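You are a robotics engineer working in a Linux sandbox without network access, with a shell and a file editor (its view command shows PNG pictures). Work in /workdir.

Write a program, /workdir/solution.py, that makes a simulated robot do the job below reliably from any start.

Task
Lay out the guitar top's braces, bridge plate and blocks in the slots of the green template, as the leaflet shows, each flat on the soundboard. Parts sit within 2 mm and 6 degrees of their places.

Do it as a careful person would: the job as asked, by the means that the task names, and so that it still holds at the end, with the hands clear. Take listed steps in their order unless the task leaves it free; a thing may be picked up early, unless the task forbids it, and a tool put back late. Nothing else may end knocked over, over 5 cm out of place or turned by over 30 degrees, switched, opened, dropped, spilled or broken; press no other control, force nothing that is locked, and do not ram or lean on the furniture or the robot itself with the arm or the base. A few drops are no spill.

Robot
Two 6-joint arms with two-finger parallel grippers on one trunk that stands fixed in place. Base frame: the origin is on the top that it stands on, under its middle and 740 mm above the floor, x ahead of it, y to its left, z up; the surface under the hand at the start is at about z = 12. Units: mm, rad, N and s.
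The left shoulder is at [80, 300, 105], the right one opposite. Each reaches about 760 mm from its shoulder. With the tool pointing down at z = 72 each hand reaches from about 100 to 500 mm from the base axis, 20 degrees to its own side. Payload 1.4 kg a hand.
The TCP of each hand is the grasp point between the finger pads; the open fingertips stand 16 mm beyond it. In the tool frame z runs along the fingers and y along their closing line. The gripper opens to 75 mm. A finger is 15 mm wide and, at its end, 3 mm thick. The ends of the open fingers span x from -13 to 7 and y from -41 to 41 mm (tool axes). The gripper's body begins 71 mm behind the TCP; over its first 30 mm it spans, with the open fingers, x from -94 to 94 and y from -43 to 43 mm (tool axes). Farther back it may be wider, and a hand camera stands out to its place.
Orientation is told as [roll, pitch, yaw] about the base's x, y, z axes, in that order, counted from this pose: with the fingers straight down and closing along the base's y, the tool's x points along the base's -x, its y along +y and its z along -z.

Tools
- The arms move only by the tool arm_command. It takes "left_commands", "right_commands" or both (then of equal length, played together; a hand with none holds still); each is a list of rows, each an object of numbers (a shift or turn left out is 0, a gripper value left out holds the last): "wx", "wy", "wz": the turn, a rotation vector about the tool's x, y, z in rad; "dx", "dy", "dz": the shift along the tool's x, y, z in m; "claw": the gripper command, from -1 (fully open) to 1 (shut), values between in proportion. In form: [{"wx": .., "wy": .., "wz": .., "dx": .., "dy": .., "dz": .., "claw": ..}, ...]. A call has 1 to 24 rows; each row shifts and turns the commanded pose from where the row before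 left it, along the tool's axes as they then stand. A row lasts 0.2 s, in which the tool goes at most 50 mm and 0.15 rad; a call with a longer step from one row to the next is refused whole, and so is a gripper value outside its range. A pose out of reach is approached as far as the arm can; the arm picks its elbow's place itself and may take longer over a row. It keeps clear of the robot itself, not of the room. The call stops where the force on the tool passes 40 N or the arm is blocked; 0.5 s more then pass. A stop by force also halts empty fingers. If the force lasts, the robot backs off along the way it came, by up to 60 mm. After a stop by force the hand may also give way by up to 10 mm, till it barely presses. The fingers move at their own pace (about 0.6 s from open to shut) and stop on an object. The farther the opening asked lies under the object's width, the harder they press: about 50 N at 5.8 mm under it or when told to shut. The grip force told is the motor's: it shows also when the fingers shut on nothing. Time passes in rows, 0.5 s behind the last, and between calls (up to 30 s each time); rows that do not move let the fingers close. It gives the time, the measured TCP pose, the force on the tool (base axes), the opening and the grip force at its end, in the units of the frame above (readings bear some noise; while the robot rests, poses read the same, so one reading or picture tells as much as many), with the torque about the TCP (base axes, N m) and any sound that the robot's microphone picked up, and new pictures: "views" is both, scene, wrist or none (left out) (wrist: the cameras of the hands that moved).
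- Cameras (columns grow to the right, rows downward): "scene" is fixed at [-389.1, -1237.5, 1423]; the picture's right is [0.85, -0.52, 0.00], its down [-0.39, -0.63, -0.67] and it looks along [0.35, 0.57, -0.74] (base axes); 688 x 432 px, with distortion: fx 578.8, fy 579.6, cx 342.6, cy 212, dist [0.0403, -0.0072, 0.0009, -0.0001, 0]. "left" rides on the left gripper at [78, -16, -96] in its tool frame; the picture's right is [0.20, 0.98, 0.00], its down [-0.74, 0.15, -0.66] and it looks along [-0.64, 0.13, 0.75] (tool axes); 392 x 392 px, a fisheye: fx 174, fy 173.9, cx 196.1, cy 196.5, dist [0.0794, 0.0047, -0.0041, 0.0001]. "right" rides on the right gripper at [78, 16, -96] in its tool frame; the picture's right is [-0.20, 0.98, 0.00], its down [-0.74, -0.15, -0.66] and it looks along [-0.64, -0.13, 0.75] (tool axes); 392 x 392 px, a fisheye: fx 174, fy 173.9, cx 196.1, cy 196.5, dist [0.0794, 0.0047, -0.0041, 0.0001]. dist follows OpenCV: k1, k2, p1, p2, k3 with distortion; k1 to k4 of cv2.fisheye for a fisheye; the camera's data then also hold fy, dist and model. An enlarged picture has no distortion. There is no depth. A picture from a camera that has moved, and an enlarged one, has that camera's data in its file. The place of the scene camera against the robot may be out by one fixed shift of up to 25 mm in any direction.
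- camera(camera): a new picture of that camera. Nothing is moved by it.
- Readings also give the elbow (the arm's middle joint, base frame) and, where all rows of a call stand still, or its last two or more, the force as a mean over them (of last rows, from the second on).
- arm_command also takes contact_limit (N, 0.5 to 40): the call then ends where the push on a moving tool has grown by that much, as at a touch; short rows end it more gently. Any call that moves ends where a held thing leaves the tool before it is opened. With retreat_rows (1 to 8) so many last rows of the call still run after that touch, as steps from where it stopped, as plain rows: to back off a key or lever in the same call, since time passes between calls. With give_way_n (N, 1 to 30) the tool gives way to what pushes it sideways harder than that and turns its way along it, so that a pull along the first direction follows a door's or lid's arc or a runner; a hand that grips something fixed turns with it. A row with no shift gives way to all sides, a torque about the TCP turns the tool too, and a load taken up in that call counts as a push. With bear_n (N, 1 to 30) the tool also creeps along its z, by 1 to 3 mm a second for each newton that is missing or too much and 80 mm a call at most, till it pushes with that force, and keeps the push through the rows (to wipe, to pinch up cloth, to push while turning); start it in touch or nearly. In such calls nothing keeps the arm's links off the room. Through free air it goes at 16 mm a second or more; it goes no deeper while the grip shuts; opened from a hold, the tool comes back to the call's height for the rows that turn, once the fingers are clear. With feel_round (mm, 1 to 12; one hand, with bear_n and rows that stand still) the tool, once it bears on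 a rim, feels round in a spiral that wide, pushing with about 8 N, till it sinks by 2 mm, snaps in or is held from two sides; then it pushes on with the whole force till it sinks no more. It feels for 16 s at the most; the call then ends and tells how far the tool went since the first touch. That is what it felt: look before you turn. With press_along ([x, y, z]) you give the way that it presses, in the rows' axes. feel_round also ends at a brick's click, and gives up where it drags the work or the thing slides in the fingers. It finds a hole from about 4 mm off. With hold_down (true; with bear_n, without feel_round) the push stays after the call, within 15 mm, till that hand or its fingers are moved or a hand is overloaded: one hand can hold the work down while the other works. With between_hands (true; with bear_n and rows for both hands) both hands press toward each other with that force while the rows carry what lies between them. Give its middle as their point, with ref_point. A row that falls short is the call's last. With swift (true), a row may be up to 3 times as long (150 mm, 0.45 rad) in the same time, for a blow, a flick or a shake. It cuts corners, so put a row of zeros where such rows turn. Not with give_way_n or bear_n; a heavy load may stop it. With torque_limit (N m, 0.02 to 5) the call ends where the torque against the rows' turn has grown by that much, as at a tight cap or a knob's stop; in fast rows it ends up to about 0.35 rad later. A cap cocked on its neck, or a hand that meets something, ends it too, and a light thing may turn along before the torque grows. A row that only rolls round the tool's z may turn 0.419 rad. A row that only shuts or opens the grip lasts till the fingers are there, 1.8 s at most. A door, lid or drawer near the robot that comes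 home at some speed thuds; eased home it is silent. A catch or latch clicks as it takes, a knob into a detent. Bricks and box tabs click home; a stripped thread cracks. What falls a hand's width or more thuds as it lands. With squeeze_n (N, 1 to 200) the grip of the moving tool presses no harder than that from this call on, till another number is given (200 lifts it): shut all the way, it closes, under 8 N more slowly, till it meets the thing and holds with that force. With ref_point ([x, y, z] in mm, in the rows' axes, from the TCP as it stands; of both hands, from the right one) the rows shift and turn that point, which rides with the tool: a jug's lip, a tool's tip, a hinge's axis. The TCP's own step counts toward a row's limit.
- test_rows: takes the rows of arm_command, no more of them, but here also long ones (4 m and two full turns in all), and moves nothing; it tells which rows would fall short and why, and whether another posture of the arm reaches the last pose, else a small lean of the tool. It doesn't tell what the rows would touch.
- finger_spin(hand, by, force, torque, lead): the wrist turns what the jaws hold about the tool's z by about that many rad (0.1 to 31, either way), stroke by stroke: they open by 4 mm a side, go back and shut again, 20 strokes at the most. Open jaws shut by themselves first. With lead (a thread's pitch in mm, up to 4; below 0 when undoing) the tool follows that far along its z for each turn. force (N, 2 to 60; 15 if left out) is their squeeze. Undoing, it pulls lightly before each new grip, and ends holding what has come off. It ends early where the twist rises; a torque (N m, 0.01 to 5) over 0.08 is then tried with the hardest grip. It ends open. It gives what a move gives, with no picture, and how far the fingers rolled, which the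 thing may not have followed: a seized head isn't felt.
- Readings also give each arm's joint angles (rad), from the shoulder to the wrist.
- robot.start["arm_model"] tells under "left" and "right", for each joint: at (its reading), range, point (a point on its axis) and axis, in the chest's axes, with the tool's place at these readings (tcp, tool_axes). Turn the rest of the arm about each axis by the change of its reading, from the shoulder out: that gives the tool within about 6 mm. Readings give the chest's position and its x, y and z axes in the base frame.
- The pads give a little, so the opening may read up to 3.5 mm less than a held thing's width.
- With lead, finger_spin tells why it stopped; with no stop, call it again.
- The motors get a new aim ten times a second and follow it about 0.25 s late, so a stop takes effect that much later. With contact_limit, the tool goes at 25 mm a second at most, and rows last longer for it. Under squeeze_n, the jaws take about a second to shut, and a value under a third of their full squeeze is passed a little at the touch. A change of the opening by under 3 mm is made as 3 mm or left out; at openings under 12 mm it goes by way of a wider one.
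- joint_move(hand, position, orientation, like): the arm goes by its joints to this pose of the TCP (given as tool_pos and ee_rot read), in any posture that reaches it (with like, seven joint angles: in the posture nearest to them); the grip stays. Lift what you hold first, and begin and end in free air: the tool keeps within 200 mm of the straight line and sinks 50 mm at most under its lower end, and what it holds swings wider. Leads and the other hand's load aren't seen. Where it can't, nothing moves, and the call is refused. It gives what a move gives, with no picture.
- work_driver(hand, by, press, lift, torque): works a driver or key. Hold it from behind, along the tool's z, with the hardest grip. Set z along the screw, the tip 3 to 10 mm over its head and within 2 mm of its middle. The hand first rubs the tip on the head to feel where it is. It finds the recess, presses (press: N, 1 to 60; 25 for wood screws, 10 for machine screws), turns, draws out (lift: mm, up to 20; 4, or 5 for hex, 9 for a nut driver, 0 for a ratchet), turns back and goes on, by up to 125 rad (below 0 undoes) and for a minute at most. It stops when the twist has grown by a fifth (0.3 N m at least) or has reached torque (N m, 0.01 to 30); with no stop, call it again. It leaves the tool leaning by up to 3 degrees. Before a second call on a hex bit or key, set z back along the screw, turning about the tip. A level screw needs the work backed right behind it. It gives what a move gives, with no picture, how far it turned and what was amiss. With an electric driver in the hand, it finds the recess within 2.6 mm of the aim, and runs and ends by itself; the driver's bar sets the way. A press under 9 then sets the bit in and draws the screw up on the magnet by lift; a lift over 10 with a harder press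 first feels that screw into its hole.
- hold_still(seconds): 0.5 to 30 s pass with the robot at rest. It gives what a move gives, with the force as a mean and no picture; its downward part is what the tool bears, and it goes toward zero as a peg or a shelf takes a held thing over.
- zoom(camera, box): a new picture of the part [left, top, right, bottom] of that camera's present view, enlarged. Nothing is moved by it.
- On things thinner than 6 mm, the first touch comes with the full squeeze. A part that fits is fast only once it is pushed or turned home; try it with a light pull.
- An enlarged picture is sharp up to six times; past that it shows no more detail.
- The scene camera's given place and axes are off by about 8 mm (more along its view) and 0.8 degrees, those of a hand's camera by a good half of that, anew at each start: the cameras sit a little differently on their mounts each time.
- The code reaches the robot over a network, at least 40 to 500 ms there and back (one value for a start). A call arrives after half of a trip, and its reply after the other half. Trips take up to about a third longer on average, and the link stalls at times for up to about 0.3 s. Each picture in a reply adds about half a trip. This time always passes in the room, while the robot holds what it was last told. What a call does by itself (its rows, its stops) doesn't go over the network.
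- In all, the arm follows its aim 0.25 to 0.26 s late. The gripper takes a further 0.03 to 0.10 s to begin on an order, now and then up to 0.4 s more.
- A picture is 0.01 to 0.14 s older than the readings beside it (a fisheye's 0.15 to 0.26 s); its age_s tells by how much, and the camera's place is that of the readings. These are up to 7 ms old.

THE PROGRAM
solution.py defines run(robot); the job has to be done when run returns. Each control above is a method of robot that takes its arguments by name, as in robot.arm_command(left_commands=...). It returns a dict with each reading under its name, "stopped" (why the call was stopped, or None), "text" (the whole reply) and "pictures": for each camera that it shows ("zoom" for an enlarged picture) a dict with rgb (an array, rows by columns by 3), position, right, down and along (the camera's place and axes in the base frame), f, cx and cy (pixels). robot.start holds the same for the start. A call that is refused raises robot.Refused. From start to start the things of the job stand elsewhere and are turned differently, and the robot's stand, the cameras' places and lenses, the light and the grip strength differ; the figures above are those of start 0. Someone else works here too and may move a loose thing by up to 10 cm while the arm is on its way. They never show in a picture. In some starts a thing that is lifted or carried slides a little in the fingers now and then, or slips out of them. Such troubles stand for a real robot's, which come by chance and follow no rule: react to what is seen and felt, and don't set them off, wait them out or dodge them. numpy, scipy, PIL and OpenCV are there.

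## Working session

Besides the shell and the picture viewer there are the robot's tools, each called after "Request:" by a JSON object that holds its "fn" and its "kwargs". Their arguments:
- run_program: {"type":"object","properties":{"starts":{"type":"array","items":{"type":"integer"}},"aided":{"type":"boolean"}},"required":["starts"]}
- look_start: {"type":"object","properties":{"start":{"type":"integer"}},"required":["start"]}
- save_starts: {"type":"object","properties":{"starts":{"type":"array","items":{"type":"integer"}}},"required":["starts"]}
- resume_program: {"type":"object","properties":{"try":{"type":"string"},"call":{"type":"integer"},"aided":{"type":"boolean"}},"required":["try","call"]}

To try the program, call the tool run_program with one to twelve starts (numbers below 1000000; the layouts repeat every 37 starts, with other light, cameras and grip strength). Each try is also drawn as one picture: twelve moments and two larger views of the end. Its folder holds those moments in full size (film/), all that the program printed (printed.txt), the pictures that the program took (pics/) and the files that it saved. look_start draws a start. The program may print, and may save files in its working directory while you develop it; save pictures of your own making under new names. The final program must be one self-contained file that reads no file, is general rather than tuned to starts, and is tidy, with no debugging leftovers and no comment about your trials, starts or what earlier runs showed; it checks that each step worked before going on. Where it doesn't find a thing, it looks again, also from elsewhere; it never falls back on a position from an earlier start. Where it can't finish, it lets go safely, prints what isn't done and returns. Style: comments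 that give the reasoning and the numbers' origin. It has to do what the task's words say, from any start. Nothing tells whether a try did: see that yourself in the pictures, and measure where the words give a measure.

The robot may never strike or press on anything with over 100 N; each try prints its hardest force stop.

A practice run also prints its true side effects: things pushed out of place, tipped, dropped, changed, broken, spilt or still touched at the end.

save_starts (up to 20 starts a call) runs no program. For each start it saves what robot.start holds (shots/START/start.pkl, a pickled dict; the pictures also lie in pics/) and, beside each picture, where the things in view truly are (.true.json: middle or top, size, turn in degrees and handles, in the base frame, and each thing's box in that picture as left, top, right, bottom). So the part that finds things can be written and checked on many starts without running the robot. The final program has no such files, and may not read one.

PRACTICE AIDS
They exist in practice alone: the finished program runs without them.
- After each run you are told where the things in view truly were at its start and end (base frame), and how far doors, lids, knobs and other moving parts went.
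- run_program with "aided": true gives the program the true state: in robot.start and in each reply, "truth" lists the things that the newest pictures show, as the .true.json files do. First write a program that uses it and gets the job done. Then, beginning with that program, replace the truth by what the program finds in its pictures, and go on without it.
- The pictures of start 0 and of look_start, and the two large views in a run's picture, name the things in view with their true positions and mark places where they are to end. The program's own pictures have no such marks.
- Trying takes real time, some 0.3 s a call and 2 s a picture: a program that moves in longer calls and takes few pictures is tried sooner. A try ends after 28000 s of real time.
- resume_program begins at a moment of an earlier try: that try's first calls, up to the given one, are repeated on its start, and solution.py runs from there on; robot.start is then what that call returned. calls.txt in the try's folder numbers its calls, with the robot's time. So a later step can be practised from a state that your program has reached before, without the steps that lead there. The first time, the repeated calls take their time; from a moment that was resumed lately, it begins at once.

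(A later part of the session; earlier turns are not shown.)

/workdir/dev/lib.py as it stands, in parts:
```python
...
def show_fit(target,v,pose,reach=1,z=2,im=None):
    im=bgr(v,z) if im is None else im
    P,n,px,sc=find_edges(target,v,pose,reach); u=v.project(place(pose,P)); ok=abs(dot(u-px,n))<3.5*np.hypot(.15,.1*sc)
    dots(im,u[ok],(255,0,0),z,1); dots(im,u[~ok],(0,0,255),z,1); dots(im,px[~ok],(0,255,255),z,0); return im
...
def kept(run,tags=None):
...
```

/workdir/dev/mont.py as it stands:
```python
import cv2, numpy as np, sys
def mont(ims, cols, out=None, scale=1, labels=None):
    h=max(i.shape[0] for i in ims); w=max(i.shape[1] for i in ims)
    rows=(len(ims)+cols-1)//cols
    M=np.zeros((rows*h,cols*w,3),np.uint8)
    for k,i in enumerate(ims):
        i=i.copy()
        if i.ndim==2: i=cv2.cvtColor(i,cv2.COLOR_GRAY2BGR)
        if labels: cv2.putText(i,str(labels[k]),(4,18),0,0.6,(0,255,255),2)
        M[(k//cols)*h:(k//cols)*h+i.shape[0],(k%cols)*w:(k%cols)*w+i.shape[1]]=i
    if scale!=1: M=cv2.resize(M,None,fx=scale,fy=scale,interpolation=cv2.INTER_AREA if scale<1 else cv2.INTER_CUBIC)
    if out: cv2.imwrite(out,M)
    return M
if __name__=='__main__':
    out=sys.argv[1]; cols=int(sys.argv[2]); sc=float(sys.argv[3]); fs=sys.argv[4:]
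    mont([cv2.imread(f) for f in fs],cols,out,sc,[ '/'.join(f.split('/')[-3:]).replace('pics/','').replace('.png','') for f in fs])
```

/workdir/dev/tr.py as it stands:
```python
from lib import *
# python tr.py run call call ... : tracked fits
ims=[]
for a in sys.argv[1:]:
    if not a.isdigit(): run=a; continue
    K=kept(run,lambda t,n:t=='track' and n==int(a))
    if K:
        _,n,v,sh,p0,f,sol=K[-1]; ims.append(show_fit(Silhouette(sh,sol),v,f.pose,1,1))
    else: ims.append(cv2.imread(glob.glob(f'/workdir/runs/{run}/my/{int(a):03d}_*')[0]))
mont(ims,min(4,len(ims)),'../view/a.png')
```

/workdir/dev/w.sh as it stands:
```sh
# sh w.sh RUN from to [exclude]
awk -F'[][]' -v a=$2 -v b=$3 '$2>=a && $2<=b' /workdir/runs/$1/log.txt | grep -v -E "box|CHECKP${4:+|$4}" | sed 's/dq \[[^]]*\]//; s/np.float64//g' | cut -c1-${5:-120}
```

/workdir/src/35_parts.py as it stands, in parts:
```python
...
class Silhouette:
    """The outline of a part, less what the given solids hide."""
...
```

```bash
cd /workdir; sh dev/w.sh 030_start24 810 820 'glide|settle'; sh dev/w.sh 030_start24 925 962 'glide|settle'; cd dev; cat > t39.py <<'EOF'
from lib import *
ims=[]
for a in sys.argv[1:]:
    if not a.isdigit(): run=a; continue
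    for _,n,v,sh,p0,f,sol in kept(run,lambda t,n:t=='track' and n==int(a)):
        ims+=[show_fit(Silhouette(sh,sol),v,p0,1,1),show_fit(Silhouette(sh,sol),v,f.pose,1,1)]
mont(ims,4,'../view/a.png',1)
EOF
rm -f ../view/a.png; python t39.py 030_start24 817 878 932 958 030_start27 808 869
```

```text
[812] sight right 0.76 265 [1.69 0.5 -0.14 0.21 -0.48 -0.35]
[812] track long finger brace 0.67 66 [-0. -0.4 -1. -6.3 2.1 -0. ] z 15.44
[812] INSPECT long finger brace [0.1 0.2 0.6] None
[812] ===== 5 short finger brace [193.6 -474.1 1.1 0.3 0.1 160.4]
[813] plan direct short finger brace 0.87 right [3.8 -0. 23.6 180. 20. 0. ]
[817] track short finger brace 0.0 0 [-0. -0. -0. 0. -0. -0.] z 1.09
[817] SETBACK the short finger brace is not where it was
[820] ===== 5 short finger brace [124.4 -78.9 0.5 0.1 -0.6 -113.8]
[925] shut 5.8 [-0.1 -0.6 -1.2 0.3 -0.2 -0.5]
[927] track short finger brace 0.95 20 [-0.3 0.2 0. 0.2 -0.1 0.3] z 46.65
[932] track short finger brace 0.71 17 [3.5 -0.1 -0.1 0.5 0.2 -0.1] z 26.34
[932] sight right 0.82 215 [-0.1 -0.7 1.44 0.11 0.1 -0.14]
[937] rim at 2.71 [-3. 1.8 2.7 -0.2 -0.1 0.1]
[939] side [[-0.4 1.5 1.3] [-0. 2.1 6.7]] F [2. -5. -1.]
[940] end [[0. 0.7 -0.9] [0.6 1.1 6. ]] F [-3. 2. 6.]
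[941] home [[0.9 0.2 1.2] [0.9 0.4 1. ]] F [-3. 1. 17.]
[941] OFF short finger brace [0.9 -0.3 1.1] [2.7 -1.3 16.9]
[945] track short finger brace 0.52 13 [2.5 -0.2 -0.1 0.5 0.2 -0.2] z 28.16
[945] sight right 0.82 229 [-0.52 -0.47 1.17 0.15 0.05 -0.06]
[950] rim at 2.8 [2.2 0.9 2.8 -0.3 -0.1 0.2]
[952] side [[-4.5 0.4 4.1] [-4.1 0. 10. ]] F [-1. -4. 5.]
[953] end [[-1. -0.5 3.5] [-0.3 -0.6 10.4]] F [-1. 0. 5.]
[954] home [[-3. 0.4 1.2] [-3. 0.4 1.7]] F [4. 1. 17.]
[954] OFF short finger brace [3. -0.4 1.3] [3.2 -1.8 17.5]
[958] track short finger brace 0.43 12 [2.7 -0.2 -0.1 0. 0.2 -0.3] z 27.73
[958] SETBACK the short finger brace is not where it was
```

View /workdir/view/a.png

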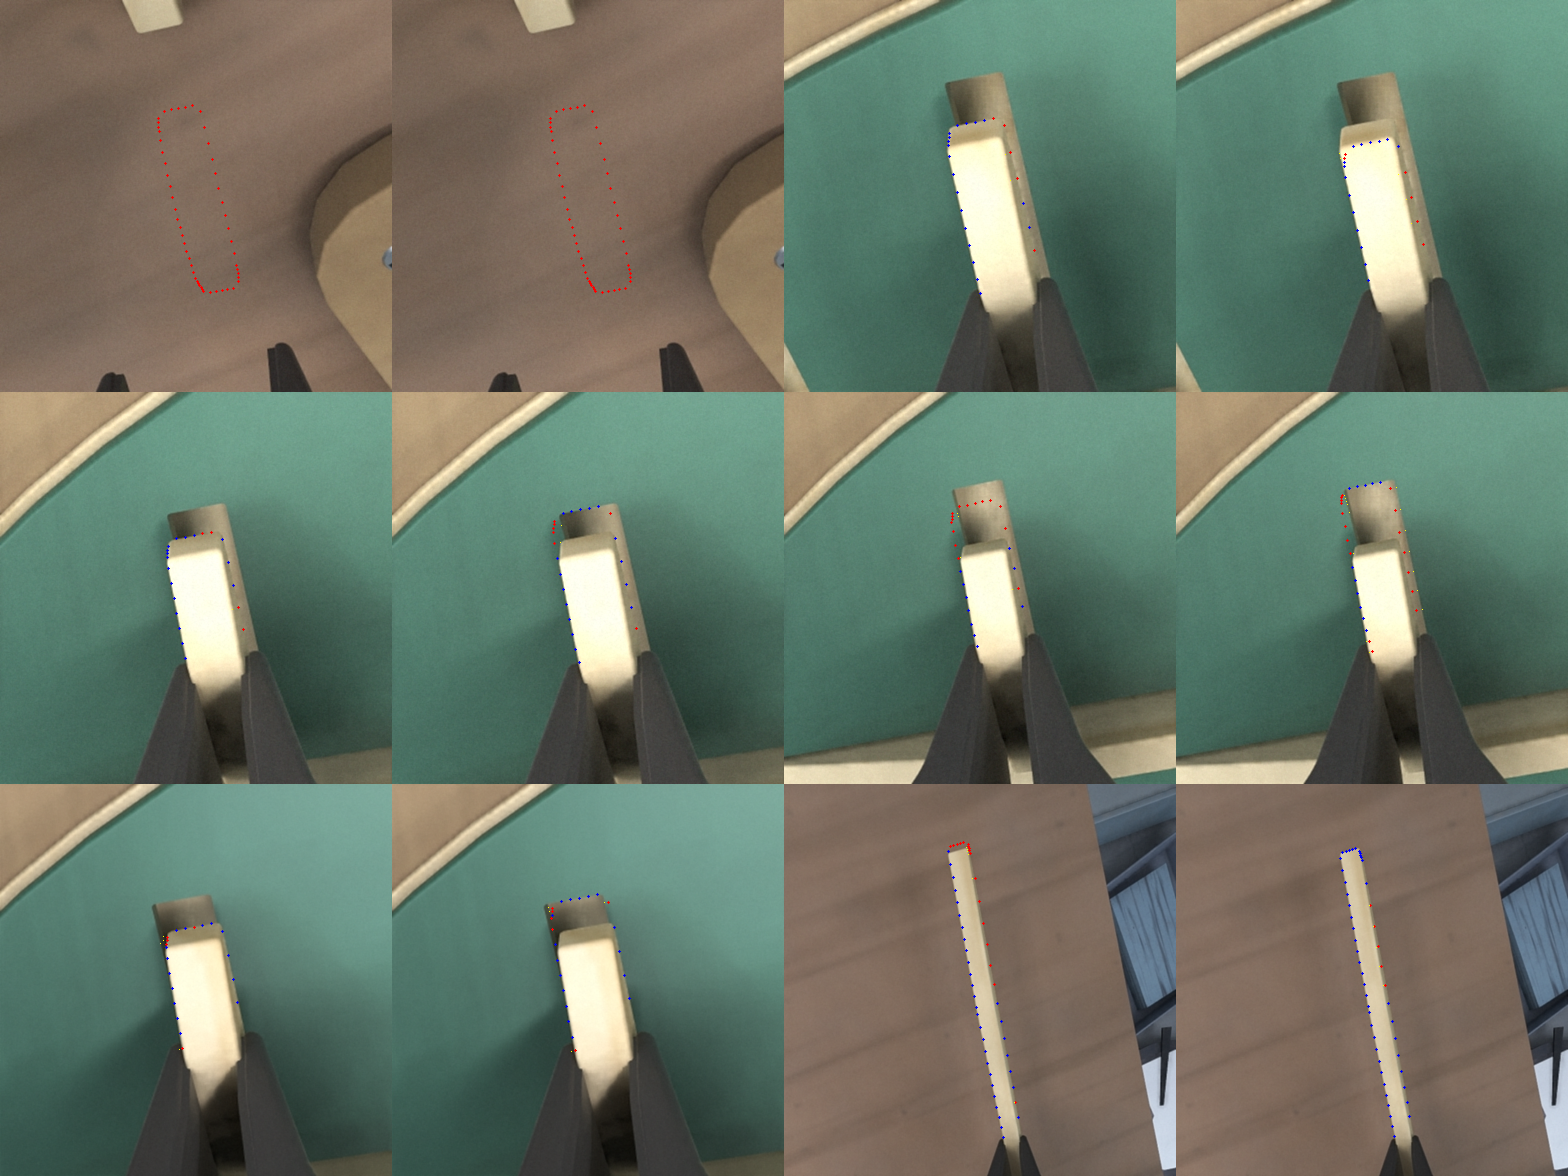

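```bash
cd /workdir; grep -h "OFF.*finger" runs/02[5-8]*/log.txt runs/030*/log.txt | sed 's/.*brace//; s/[][]//g' | awk '{printf "%s/%s ", $3, $6}'; echo; sh dev/w.sh 030_start27 130 440 'glide|settle|sight|take_in|rim|side|end \[|home' 135 | head -90
```

```text
-1.3/0.0, 1.4/0.0, 0.7/0.0, 1.9/-1.0, 1.7/-1.0, 1.6/0.0, 0.5/0.0, 0.6/0.0, 0.4/0.0, -0.8/0.0, 0.5/8.6 -0./0.96 -0.6/9.1 0.1/10.6 1.4/11.1 -0.1/2.69 2.7/9.2 0./3.5 -0.8/9.28 0.8/17.99 0.2/17.1 0./5.27 -0.1/4.6 -0.1/9.2 -1./5.4 -0.2/7.3 0.1/5.4 1./17.1 0./11.6 -0./7.9 -0.7/7.61 -0.4/8.4 -0.1/9.4 0./4.6 0.2/4.6 -0.7/9.7 0.6/3.9 -0.5/9. -0.2/13.5 -0.7/7. -0.3/9.4 -0.4/5.2 -0.4/10.1 -0.5/10.1 3.5/5.2 -0.5/4.6 -0.8/10.6 -0.6/12.3 0.9/14.7 -0.6/10.4 2.3/14.4 -1.2/7. -0.2/5.34 -1.3/5.9 -0.2/4. -0.4/9.2 -0.9/7.9 2.4/4.8 2.4/5.3 0.5/4.2 -0.6/6.4 1.2/14.5 0.1/10.4 -0.1/4.6 -0./6.3 -0.3/9.9 -0.1/10.7 -0./2.8 -0.3/5.7 1.4/19.5 0.1/13.7 1.1/16.9 1.3/17.5 -1.2/11.8 -0.3/4.8 -0.4/5.34 1./16. 3.9/15.4 0.3/12.2 -0.2/4.8 0.1/6.9 -0.6/10.7 0./17.1 
[136] track flat brace 0.86 44 [-2.9 -3.2 -2.4 0.8 2.6 0.8] z 0.79
[138] track flat brace 0.0 0 [0. -0. -0. 0. 0. -0.] z 0.79
[138] SETBACK the flat brace is not where it was
[141] explore [230. -80. 0.]
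[148] recognise pale [136. -59. 7.] 141 [('flat brace', 1.06, 0.81, [1.4, 92.9, 0.0]), ('flat brace', 1.82, 0.69, [2.2, -1.4, -1.0]), (
[151] recognise pale [135. -58. 7.] 140 [('flat brace', 0.21, 1.0, [1.7, -1.0, -0.1]), ('flat brace', 0.22, 1.0, [1.7, -0.8, 0.0])]
[151] confirmed [('flat brace', 2.03, array([150.7, -56.7, 2.2, -1.4, -1. , 6.5])), ('flat brace', 2.04, array([151.1, -56.7, 2.2, 2.2,
[151] ===== 0 flat brace [150.7 -56.7 2.2 -1.4 -1. 6.5]
[152] plan relay flat brace inf 3.19 left True 0.02 -0.09 15.0 [180. 30. 0. 0. 0. 10.7]
[159] track flat brace 1.0 59 [-1.6 -1.4 -1.4 0.1 0.2 0.3] z 0.83
[161] track flat brace 1.0 60 [-0.7 0.2 -0. 0. -0.1 -0.1] z 0.8
[170] floor at 1.81 part 0.82 [0. 8.] rise 0.98 planned 0.53 True
[176] shut 13.9 [0.7 0.9 -0.2 -0.3 0.2 -0.2]
[178] track flat brace 0.97 34 [0.8 0.2 -0.1 0.3 -0.5 -0.6] z 46.78
[186] laid True [-0.8 -0.6 0.9 -0.1 -0. -0. ]
[189] ===== 0 flat brace [178.3 29.4 1.1 0. 0. 10.7]
[190] plan direct flat brace 0.0 right [1. 0. 19.2 180. 0. 180. ]
[196] track flat brace 1.0 55 [3.4 6.4 0.5 -0. -0.1 -0. ] z 1.63
[198] track flat brace 1.0 70 [-0.5 0.2 -0.4 -0. -0.1 0.2] z 1.21
[201] floor at 2.26 part 1.21 [0.] rise 1.05 planned 4.43 True
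[203] shut 13.8 [0.5 -1.4 -0.4 0.4 -0. -0. ]
[205] track flat brace 0.97 38 [0.5 -0.3 -0.1 -0. -0.2 0.2] z 45.1
[210] track flat brace 1.0 39 [-0.1 -0.1 -0.1 -0.1 -0.2 0. ] z 26.42
[220] OFF flat brace [-0. -0.2 2.4] [3.5 0.1 10.4]
[226] track flat brace 0.87 60 [-0.3 -0.1 0.8 -14. -0.1 -0.1] z 15.81
[226] INSPECT flat brace [0.4 1.9 2.8] None
[229] track flat brace 0.85 119 [-0. -0.9 0.6 -2.7 0.1 0.1] z 16.61
[229] INSPECT flat brace [0.4 1.4 3.8] None
[232] track flat brace 0.71 150 [0. -0.1 0. 0.3 0. -0. ] z 16.63
[232] INSPECT flat brace [0.3 1.3 3.9] None
[232] ===== 0 flat brace [343.5 -199.6 16.6 -16.4 0.1 -1.3]
[233] plan direct flat brace 0.0 right [1. 0. 19.2 180. 0. 180. ]
[237] track flat brace 0.86 37 [-0.3 2.6 -1. 0.2 -0.1 -0.3] z 14.96
[239] track flat brace 0.82 36 [0.6 -1.2 0.2 0.2 -0.1 -0.2] z 15.49
[246] floor at 15.16 part 15.5 [19.] rise -2.0 planned 13.91 False
[248] shut 0.0 [0.5 1.1 -3. -0.6 -0.2 -0.1]
[248] SETBACK the fingers missed the flat brace
[254] track flat brace 0.9 60 [-0.4 -0. 1.2 -23.6 -0.1 -0.1] z 16.14
[254] INSPECT flat brace [0.4 3.3 4.4] None
[257] track flat brace 0.84 117 [0. -1.6 0.8 -2.7 0.1 0.2] z 17.49
[257] INSPECT flat brace [0.4 2.5 5.9] None
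[260] track flat brace 0.83 175 [0.1 -0.3 -0. -2.1 -0. -0. ] z 17.6
[260] INSPECT flat brace [0.3 2.6 6.2] None
[260] ===== 0 flat brace [343.5 -200.1 17.6 -28.4 -0. -1.2]
[261] plan direct flat brace 0.1 right [-15. 0. 19.2 180. 0. 180. ]
[265] track flat brace 0.77 30 [-0.6 2.5 -1. -1.1 -0. -0.3] z 15.58
[267] track flat brace 0.67 28 [-0.3 -0.4 -0.1 -0. 0.3 -0.2] z 15.68
[271] floor at 18.98 part 15.68 [19.] rise -0.02 planned 10.14 False
[276] shut 0.0 [3. -1.4 0.9 0.5 0.4 -0.7]
[276] SETBACK the fingers missed the flat brace
[282] track flat brace 0.99 68 [-0.7 0. 1.4 -18.5 -0.2 -0.1] z 16.38
[282] INSPECT flat brace [0.7 2.5 4.1] None
[285] track flat brace 0.85 119 [0. -2. 1. -6.5 0.1 -0.1] z 17.92
[285] INSPECT flat brace [0.7 2.5 6.4] None
[288] track flat brace 0.85 178 [0.1 -0.7 0.2 -4.1 0.1 0.3] z 18.38
[288] INSPECT flat brace [0.5 3. 7.1] None
[288] ===== 0 flat brace [343.3 -200.7 18.4 -29.2 0. -1.2]
[289] plan direct flat brace 0.12 right [17.2 0. 18.5 180. -4. 180. ]
[293] track flat brace 0.88 35 [-1. 4.5 -1.6 -0.5 1.1 -0.4] z 14.85
[295] track flat brace 0.8 33 [0.7 -1. 0.2 0.2 0.1 -0.3] z 15.5
[299] floor at 18.47 part 15.28 [19.] rise -0.53 planned 9.83 False
[301] shut 0.0 [1.1 -0.3 -0.5 0. -0.1 -0.3]
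[301] SETBACK the fingers missed the flat brace
[307] track flat brace 0.72 48 [-0.5 -0.1 0.6 -15.5 -0.2 -0.2] z 15.57
[307] INSPECT flat brace [0.6 2.1 2.9] None
[310] track flat brace 0.81 109 [-0.1 -1.4 1.5 -8. 0.1 0.2] z 17.38
[310] INSPECT flat brace [0.7 2.2 5.5] None
[313] track flat brace 0.82 172 [0.2 -0.5 0.1 -4.5 0. -0. ] z 17.67
[313] INSPECT flat brace [0.5 2.5 6.3] None
[313] ===== 0 flat brace [343.3 -200.1 17.7 -28. -0. -1.2]
[314] plan direct flat brace 0.0 right [1. 0. 19.2 180. 0. 180. ]
[318] track flat brace 0.82 32 [-0.5 2.8 -1.4 -0.4 0.3 -0.3] z 15.11
[320] track flat brace 0.71 30 [0.4 -0.8 0.1 0.1 0. -0.2] z 15.6
[325] floor at 17.95 part 15.6 [19.] rise -1.05 planned 10.4 False
[332] shut 0.0 [0.4 -1.3 1. 0.2 -0.1 -0.2]
[332] SETBACK the fingers missed the flat brace
[338] track flat brace 0.89 62 [-0.7 0. 1.6 -18. -0.2 -0.1] z 16.6
[338] INSPECT flat brace [0.7 2.5 4.1] None
[341] track flat brace 0.89 124 [0. -1.2 0.4 -5.4 0.1 0.1] z 17.34
[341] INSPECT flat brace [0.6 2.3 5.4] None
[344] track flat brace 0.82 173 [0.2 1. -1.7 21.3 -0.2 0. ] z 15.41
[344] INSPECT flat brace [0.5 0.7 0.9] None
[344] ===== 1 bridge plate [395.3 -707.2 10.7 0.1 0.4 88.7]
[345] plan relay bridge plate inf 3.48 right True 0.41 0.35 34.0 [260. -720. 0. 0. 0. 30.4]
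[352] track bridge plate 1.0 73 [1.4 -4.9 0.1 -0.1 0.1 0.2] z 10.85
[354] track bridge plate 1.0 73 [-0.5 2.5 -1.9 -0. -0.2 -0.1] z 9.0
[360] floor at 5.22 part 8.97 [0. 8.] rise -2.97 planned 8.9 True
[362] shut 43.5 [-1. 0.1 -1.5 -0.3 -0.1 0.1]
[362] SETBACK the fingers missed the bridge plate
[365] explore [400. -710. 0.]
```

```bash
cd /workdir; sh dev/w.sh 030_start27 352 432 'settle|sight|take_in|rim|side|end \[|home' 135 | head -90
```

```text
[352] track bridge plate 1.0 73 [1.4 -4.9 0.1 -0.1 0.1 0.2] z 10.85
[353] glide off [1.2 -0.8 3.4]  F [-1.73 2.73 1.06]
[354] track bridge plate 1.0 73 [-0.5 2.5 -1.9 -0. -0.2 -0.1] z 9.0
[355] glide off [0.7 0.6 -1.7]  F [0.6 1.1 -1.9]
[356] glide off [0.7 -0.5 1.5]  F [2.4 -1.5 -0.9]
[357] glide off [0.8 -0.7 2.9]  F [0.7 -1.1 -0.9]
[358] glide off [-0.3 -1.3 0.6]  F [6.5 -6.3 1.1]
[359] glide off [-0.2 -1.3 1.9]  F [1.4 -0.2 -0.4]
[360] glide off [-0.2 -1.1 0.9]  F [7.3 -7. 1.7]
[360] floor at 5.22 part 8.97 [0. 8.] rise -2.97 planned 8.9 True
[361] glide off [-0.4 -0.1 0.5]  F [-1.7 1.6 -1.9]
[362] shut 43.5 [-1. 0.1 -1.5 -0.3 -0.1 0.1]
[362] SETBACK the fingers missed the bridge plate
[363] glide off [-0.1 -0.4 0.2]  F [7.8 -6.9 0.2]
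[365] explore [400. -710. 0.]
[370] recognise red [396. -704. 20.] 109 [('bridge plate', 1.19, 0.81, [10.7, -0.3, 0.2]), ('bridge plate', 1.22, 0.79, [10.6, -0.2, -0
[370] ===== 1 bridge plate [397.2 -704.4 10.7 -0.3 0.2 88.8]
[371] plan relay bridge plate inf 3.5 right True 0.61 0.44 34.0 [310. -660. 0. 0. 0. -145.7]
[377] track bridge plate 1.0 73 [-1.6 -0.9 -0.5 0.1 -0. -0.2] z 10.22
[378] glide off [0.2 -1.3 2.7]  F [-1.21 2.15 1.58]
[379] track bridge plate 1.0 73 [-0. 0.7 -1.4 0. -0.1 0.1] z 8.79
[380] glide off [1.3 -0.8 3.4]  F [1.9 -0.7 1.9]
[381] glide off [0.4 0.2 -0.4]  F [1.7 -2.1 0.2]
[382] glide off [0.6 -0.3 0.7]  F [0.4 -1.3 0.5]
[383] glide off [-0.3 0.1 -1.9]  F [4. -3.9 0.7]
[384] glide off [0.2 -0.4 -0.8]  F [4.7 -5.7 0.4]
[385] glide off [0.8 -0.6 0.4]  F [-3.6 3.4 -2.5]
[386] glide off [2.1 -2. 3.9]  F [-2. 3. 1.]
[387] glide off [2.3 -1.3 4.2]  F [-0.7 0.8 1. ]
[388] glide off [2.2 -1.2 5.5]  F [2.5 -1.7 6.7]
[388] floor at 5.34 part 8.8 [0. 8.] rise -2.8 planned 8.68 True
[389] glide off [0.7 0.5 2.7]  F [-3.6 3.8 -0.7]
[395] shut 32.7 [-1.4 1.5 -2.5 -0.5 -0.4 0. ]
[397] track bridge plate 1.0 55 [0.6 0.1 3.5 0.6 0. 0.2] z 52.3
[401] glide off [-0.1 -0.5 -1. ]  F [-0.3 1. 2.1]
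[402] glide off [-0.5 -0.7 -0.4]  F [-1. 1.6 1.8]
[403] glide off [0.5 -0.7 0.2]  F [-1.9 2.4 0.5]
[404] glide off [-0.1 -0.4 -0.2]  F [-2.4 2.9 1.8]
[405] glide off [-0.5 -0.4 0.6]  F [1. -1.5 5.9]
[405] laid True [0.6 0.2 1.1 0.3 -0. 0.3]
[406] glide off [-0. -0.4 0.5]  F [-1.1 3.1 1.7]
[408] ===== 1 bridge plate [309.6 -660.9 0.7 0. 0. -145.4]
[409] plan direct bridge plate 0.0 right [1. 0. 18. 180. 0. 180.]
[414] track bridge plate 1.0 73 [-4.6 0.4 0.8 0.2 -0.3 0. ] z 1.53
[415] glide off [-0. -0.2 -0.4]  F [-0.58 -0.03 1.64]
[416] track bridge plate 1.0 73 [-0.1 -0.3 -0.1 0.1 -0. 0.1] z 1.39
[417] glide off [0.1 -0.7 -0.6]  F [0.7 0. 2.1]
[418] glide off [-0. -0.5 -0.5]  F [1.2 -1.7 3.5]
[419] glide off [-0. -0.5 0.8]  F [-3.1 3.7 2.8]
[420] glide off [-0. -0.3 1.6]  F [2.1 -4.5 9.9]
[420] floor at 0.91 part 1.4 [0.] rise -0.49 planned 3.23 True
[421] glide off [-0.8 0.9 -0.2]  F [-1.9 1.4 -1.7]
[422] shut 32.7 [0.1 -1.1 -1.8 0.1 -0.3 -0.1]
[424] track bridge plate 0.85 46 [0.8 -0.5 0.6 0.3 -1.6 0.6] z 44.58
[427] glide off [1.3 0.6 -1.8]  F [-3.3 1.3 -0.5]
[430] track bridge plate 0.85 46 [-0. -0. 0.2 0.5 -0. -0. ] z 25.94
[431] glide off [0.6 -0.1 -0.9]  F [-2.3 -0.4 0.6]
[432] glide off [1.5 -0.1 0. ]  F [-0.9 -0.8 2. ]
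```

```bash
cd /workdir/dev; rm -f ../view/a.png; python tr.py 030_start27 352 354 $(grep -E "track (bridge|long fi)" ../runs/030_start27/log.txt | awk -F'[][]' '$2>360 && $2<730 {print $2}' | head -14 | xargs)
```

```text
(no output)
```

View /workdir/view/a.png

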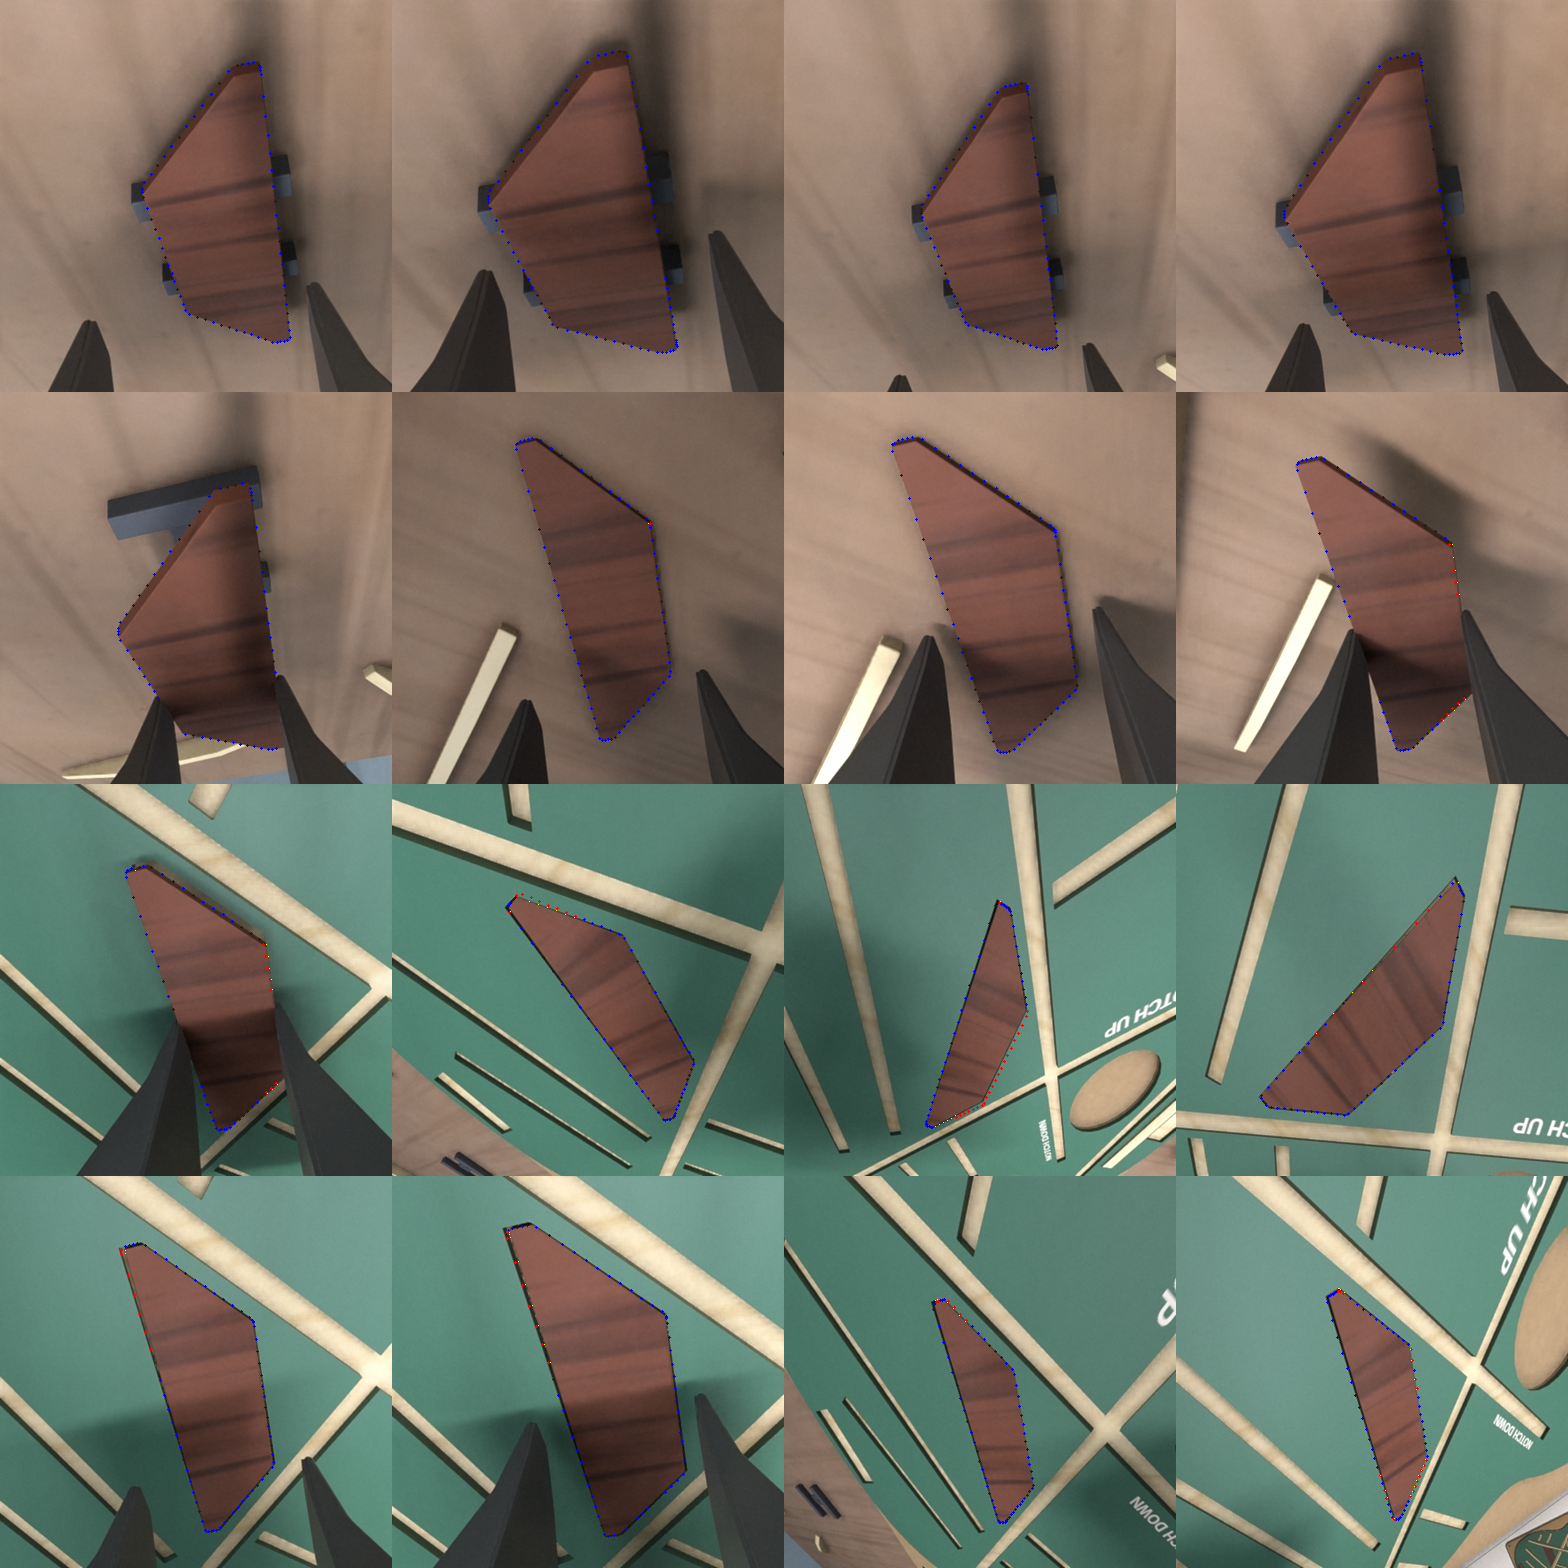

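```bash
cd /workdir; sh dev/w.sh 030_start27 680 735 'sight|take_in|rim|side|end \[|home' 165 | head -70; sh dev/w.sh 030_start27 1300 1306 'sight' 165; cd dev; rm -f ../view/a.png; python tr.py 030_start27 $(grep -E "track (long fi)|recognise" ../runs/030_start27/log.txt | awk -F'[][]' '$2>685 && $2<730 {print $2}' | head -8 | xargs)
```

```text
[681] glide off [0.6 0.3 -0.6]  F [-4.9 1.7 -0.4]
[682] settle [-0.06 -0.42 0.87 0.06 0.31 -0.07]
[684] track short finger brace 1.0 14 [-0.6 0.1 -0. 0.1 -0. -0. ] z 26.21
[685] glide off [0.7 -0.3 -0.6]  F [1.3 -0.9 1. ]
[686] glide off [0.1 -0.4 -0.5]  F [1.8 -0.2 0.7]
[687] glide off [0.5 0. 0.2]  F [1.5 -1.4 2.2]
[688] glide off [0.5 -0.4 1.1]  F [2.9 -2. 6.6]
[689] glide off [-1.6 0.8 0.4]  F [-6.2 4.5 -0.9]
[690] glide off [-4.6 4.2 1.3]  F [1.3 0. 1.4]
[691] glide off [4.3 4.4 1.7]  F [4. 0. 2.4]
[693] glide off [0.2 1. 2.6]  F [1.04 -0.55 5.34]
[693] OFF short finger brace [0.9 0.4 -0.4] [1.04 -0.55 5.34]
[694] glide off [0.4 0.5 0.7]  F [4.7 -1.8 3.4]
[699] track short finger brace 0.69 29 [0.2 0.1 0.5 -0.6 -0.2 0. ] z 15.45
[699] INSPECT short finger brace [0.2 0.2 0.6] None
[699] ===== 6 long finger brace [489.2 -828.1 7.2 0.6 -0.1 137.2]
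[700] plan relay long finger brace inf 6.62 right False 6.12 0.87 7.0 [280. -720. 0. 0. 0. -173.2]
[706] settle [-2.83 1.87 -1.05 -0.38 -0.36 -0.01]
[707] track long finger brace 0.98 57 [6.4 -0.5 -6.1 -0.1 -0.2 0.4] z 1.04
[708] glide off [-0.7 1.4 -2.1]  F [-6.2 7.16 0.02]
[709] track long finger brace 0.81 47 [0.6 1.7 -0.9 0. -0.2 -0.6] z 0.13
[710] glide off [-1.1 0.6 -2.3]  F [-6.7 8.6 -0.1]
[711] glide off [0.7 -0.7 -0.4]  F [-7.3 8. -0.5]
[712] glide off [0.1 -0.5 -0.6]  F [3.6 -5.1 2.7]
[713] glide off [0.3 -0.3 0.5]  F [0.4 -1. 4. ]
[713] floor at -0.23 part 0.13 [0.] rise -0.35 planned 0.36 True
[714] glide off [-0. -0.2 0.3]  F [6.8 -6.7 1.7]
[715] shut 0.0 [-1.3 0. -2.5 0. 0.1 -0.1]
[715] SETBACK the fingers missed the long finger brace
[716] glide off [-2. 1.4 -3.6]  F [-3.7 4.1 -1.1]
[718] explore [480. -820. 0.]
[724] recognise pale [500. -834. 7.] 60 [('long finger brace', 0.38, 0.98, [5.7, 89.7, 0.3]), ('maple spacer', 2.36, 0.7, [-6.9, -0.2, 0.0]), ('maple spacer', 2.44, 
[727] recognise pale [500. -829. 7.] 61 [('long finger brace', 0.41, 0.97, [3.7, 90.1, 0.2]), ('maple spacer', 2.68, 0.56, [-1.1, -0.5, 0.6]), ('long finger brace', 
[727] confirmed [('long finger brace', 0.79, array([506.1, -832.8, 5.7, 89.7, 0.3, -61.5])), ('maple spacer', 5.04, array([509.8, -835.6, -6.9, -0.2, 0. , -61.9]))]
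[727] ===== 6 long finger brace [506.1 -832.8 5.7 89.7 0.3 -61.5]
[728] SETBACK no way to move the long finger brace
[728] explore [500. -830. 0.]
[734] settle [-1.68 5.66 4.13 -0.83 -0.35 0.28]
[1301] settle [5.33 9.36 -2.97 -2.54 1.07 -0.25]
[1303] explore [50. -940. 0.]
[1305] stop the hand is far from its aim
```

View /workdir/view/a.png

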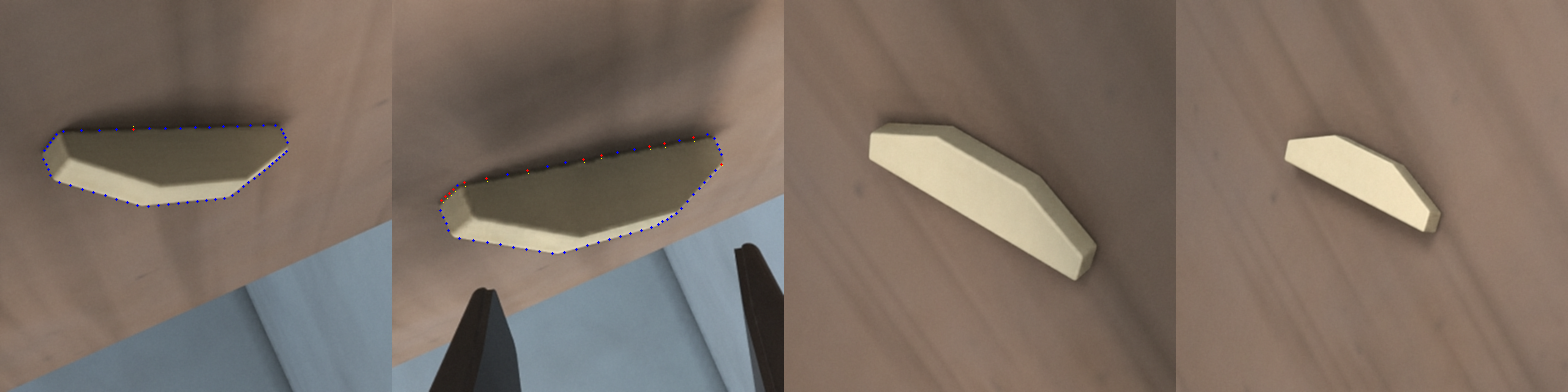

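```bash
cd /workdir; grep -E "plan relay|shut " runs/02[3-9]*/log.txt runs/030*/log.txt | grep -A1 " False " | grep -v "^--" | sed 's/runs.//; s/.log.txt//' | cut -c1-135 | head -50; cat dev/t33.py
```

```text
023_start0:[121] plan relay flat brace inf 3.21 left False 0.0 [170. 80. 0. 0. 0. -93.4]
023_start0:[138] shut 13.9 [0.4 0.6 -0.5 0. -0. -0.1] 49.5
024_start0:[119] plan relay flat brace inf 3.13 left False 0.0 [220. 110. 0. 0. 0. 9.9]
024_start0:[122] plan relay flat brace inf 3.19 left False 0.0 [240. 100. 0. 0. 0. -153.1]
024_start0:[124] plan relay flat brace inf 3.12 left False 0.0 [260. 120. 0. 0. 0. -148.8]
024_start0:[140] shut 13.9 [0.2 0.4 -0.7 0.3 0.1 0. ] 50.0
024_start0:[330] plan relay bridge plate inf 3.24 right False 0.02 [300. -620. 0. 0. 0. 30.5]
024_start0:[347] shut 0.0 [0. -1.5 -2.8 0.1 -0.3 -0.2] 33.0
024_start0:[356] plan relay bridge plate inf 3.25 right False 0.02 [320. -650. 0. 0. 0. -124.1]
024_start0:[372] shut 32.8 [2.3 -2.3 0.3 0.4 0.3 -0.1] 50.0
024_start0:[1769] plan relay long finger brace inf 3.78 right False 0.98 [110. 120. 0. 0. 0. -9.]
024_start0:[1786] shut 6.1 [-0.1 1.1 0.1 -0.1 -0.2 0. ] 50.6
024_start7:[138] plan relay flat brace inf 3.19 right False 0.0 [340. 40. 0. 0. 0. -48.3]
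024_start7:[156] shut 14.0 [0.3 -0.9 0.1 0. -0.3 -0. ] 54.8
024_start7:[319] plan relay flat brace inf 3.98 left False 1.06 [450. -40. 0. 0. 0. 152.7]
024_start7:[336] shut 13.7 [-1.8 -0.1 -1.4 -0.1 -0. -0.2] 55.3
024_start7:[352] plan relay flat brace inf 103.34 left False 0.62 [450. -50. 0. 0. 0. 147.4]
024_start7:[369] shut 13.7 [0.7 0.2 -2.3 0.5 -0.1 0.3] 55.3
024_start7:[432] plan relay bridge plate inf 3.75 right False 0.54 [180. -640. 0. 0. 0. 42.3]
024_start7:[448] shut 32.8 [3.6 0. 1.3 -0.1 0.4 -0.3] 54.8
024_start7:[1415] plan relay long finger brace inf 5.34 right False 3.83 [440. -90. 0. 0. 0. -153.]
024_start7:[1432] shut 5.8 [1.1 -0.4 -0.3 0.1 0.2 -0.2] 54.3
025_start11:[127] plan relay flat brace inf 3.1 left False 0.0 [260. 50. 0. 0. 0. -16.]
025_start11:[128] plan relay bridge plate inf 3.38 right False 0.02 [310. -620. 0. 0. 0. 42.6]
025_start18:[290] plan relay flat brace inf 3.1 left False 0.0 [280. 130. 0. 0. 0. 21.9]
025_start18:[308] shut 14.0 [0.4 -0.9 -0.5 0.1 0.1 -0.1] 54.7
025_start18:[406] plan relay flat brace inf 3.45 left False 0.09 [430. 160. 0. 0. 0. -23.4]
025_start18:[419] shut 0.0 [-3.8 -5.5 0.7 1.2 -0.7 -0.7] 43.0
025_start18:[425] plan relay bridge plate inf 3.21 right False 0.0 [330. -440. 0. 0. 0. 31.8]
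025_start18:[447] shut 32.8 [1.4 0.7 -0.5 -0.4 0.6 -0. ] 54.4
025_start18:[542] plan relay bridge plate inf 3.49 right False 0.0 [340. -430. 0. 0. 0. 24.4]
025_start18:[558] shut 0.0 [-0.2 2.8 0.4 -0.9 -0.1 0.1] 42.3
026_start11:[215] plan relay flat brace inf 3.02 left False 0.0 [220. 60. 0. 0. 0. 155.3]
026_start11:[234] shut 13.9 [-1. 0.3 -0.3 -0.3 -0.2 0.2] 58.0
026_start11:[294] plan relay bridge plate inf 3.62 right False 0.02 [120. -640. 0. 0. 0. 2.3]
026_start11:[317] shut 32.8 [-0.8 0.9 -0.3 -0.4 -0. -0. ] 57.9
026_start18:[186] plan relay flat brace inf 3.15 left False 0.0 [220. 120. 0. 0. 0. -159.5]
026_start18:[189] plan relay flat brace inf 3.11 left False 0.0 [270. 120. 0. 0. 0. -169.7]
026_start18:[209] shut 14.0 [-0.9 -0.2 0.5 -0. -0.1 -0.1] 55.0
026_start18:[262] plan relay bridge plate inf 3.33 right False 0.0 [250. -510. 0. 0. 0. 57.1]
026_start18:[284] shut 32.8 [0.2 0.8 -0.1 -0. 0.4 -0.2] 55.4
026_start18:[520] plan relay long finger brace inf 3.71 left False 0.84 [120. 140. 0. 0. 0. -135.5]
026_start18:[536] shut 5.8 [0.2 0.8 -0.3 -0.3 0.1 -0.1] 55.1
027_start1:[198] plan relay flat brace inf 3.42 left False 0.02 [350. 480. 0. 0. 0. -114.6]
027_start1:[224] shut 13.7 [-2.2 0.6 -1. -0.3 -0.1 -0.2] 52.2
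027_start1:[293] plan relay bridge plate inf 4.22 left False 0.21 [200. 400. 0. 0. 0. -84.8]
027_start1:[316] shut 32.8 [1.1 -0.4 -0.6 0.1 0.3 -0.2] 52.3
027_start1:[546] plan relay long finger brace inf 4.15 right False 1.59 [-120. -140. 0. 0. 0. 179.]
027_start1:[563] shut 5.9 [-1.1 3.2 -0.2 -0.6 0. -0.3] 52.0
027_start1:[795] plan relay transverse bar inf 5.01 left False 2.8 [440. 520. 0. 0. 0. -128.8]
from sim import *
TP=pickle.load(open('templates.pkl','rb'))
for s in range(37):
    j=Job(FakeRobot(start(s))); j.space.free_from[:]=0; j.space.bare[:]=True; j.space.refresh(TP[s] if np.shape(TP[s])==(4,4) else None)
    j.parts+=true_parts(truth_of(s))
    for p in j.parts:
        r=[(p.middle-a.linkage.foot)[:2] for a in j.arms]; r=min(r,key=norm)
        if 190<norm(r)<560 and norm(p.middle)>170: continue
        h=j.holds(p); n=sum(len(g) for a,g in h)
        if n<40: print(s,p.shape.name,p.middle[:2].round(),round(norm(r)),round(np.degrees(wrap(2*(yaw_of(p.pose)-np.arctan2(r[1],r[0])))/2)),[(a.side[0],len(g),round(float(g.cost[0]),1)) for a,g in h])
```

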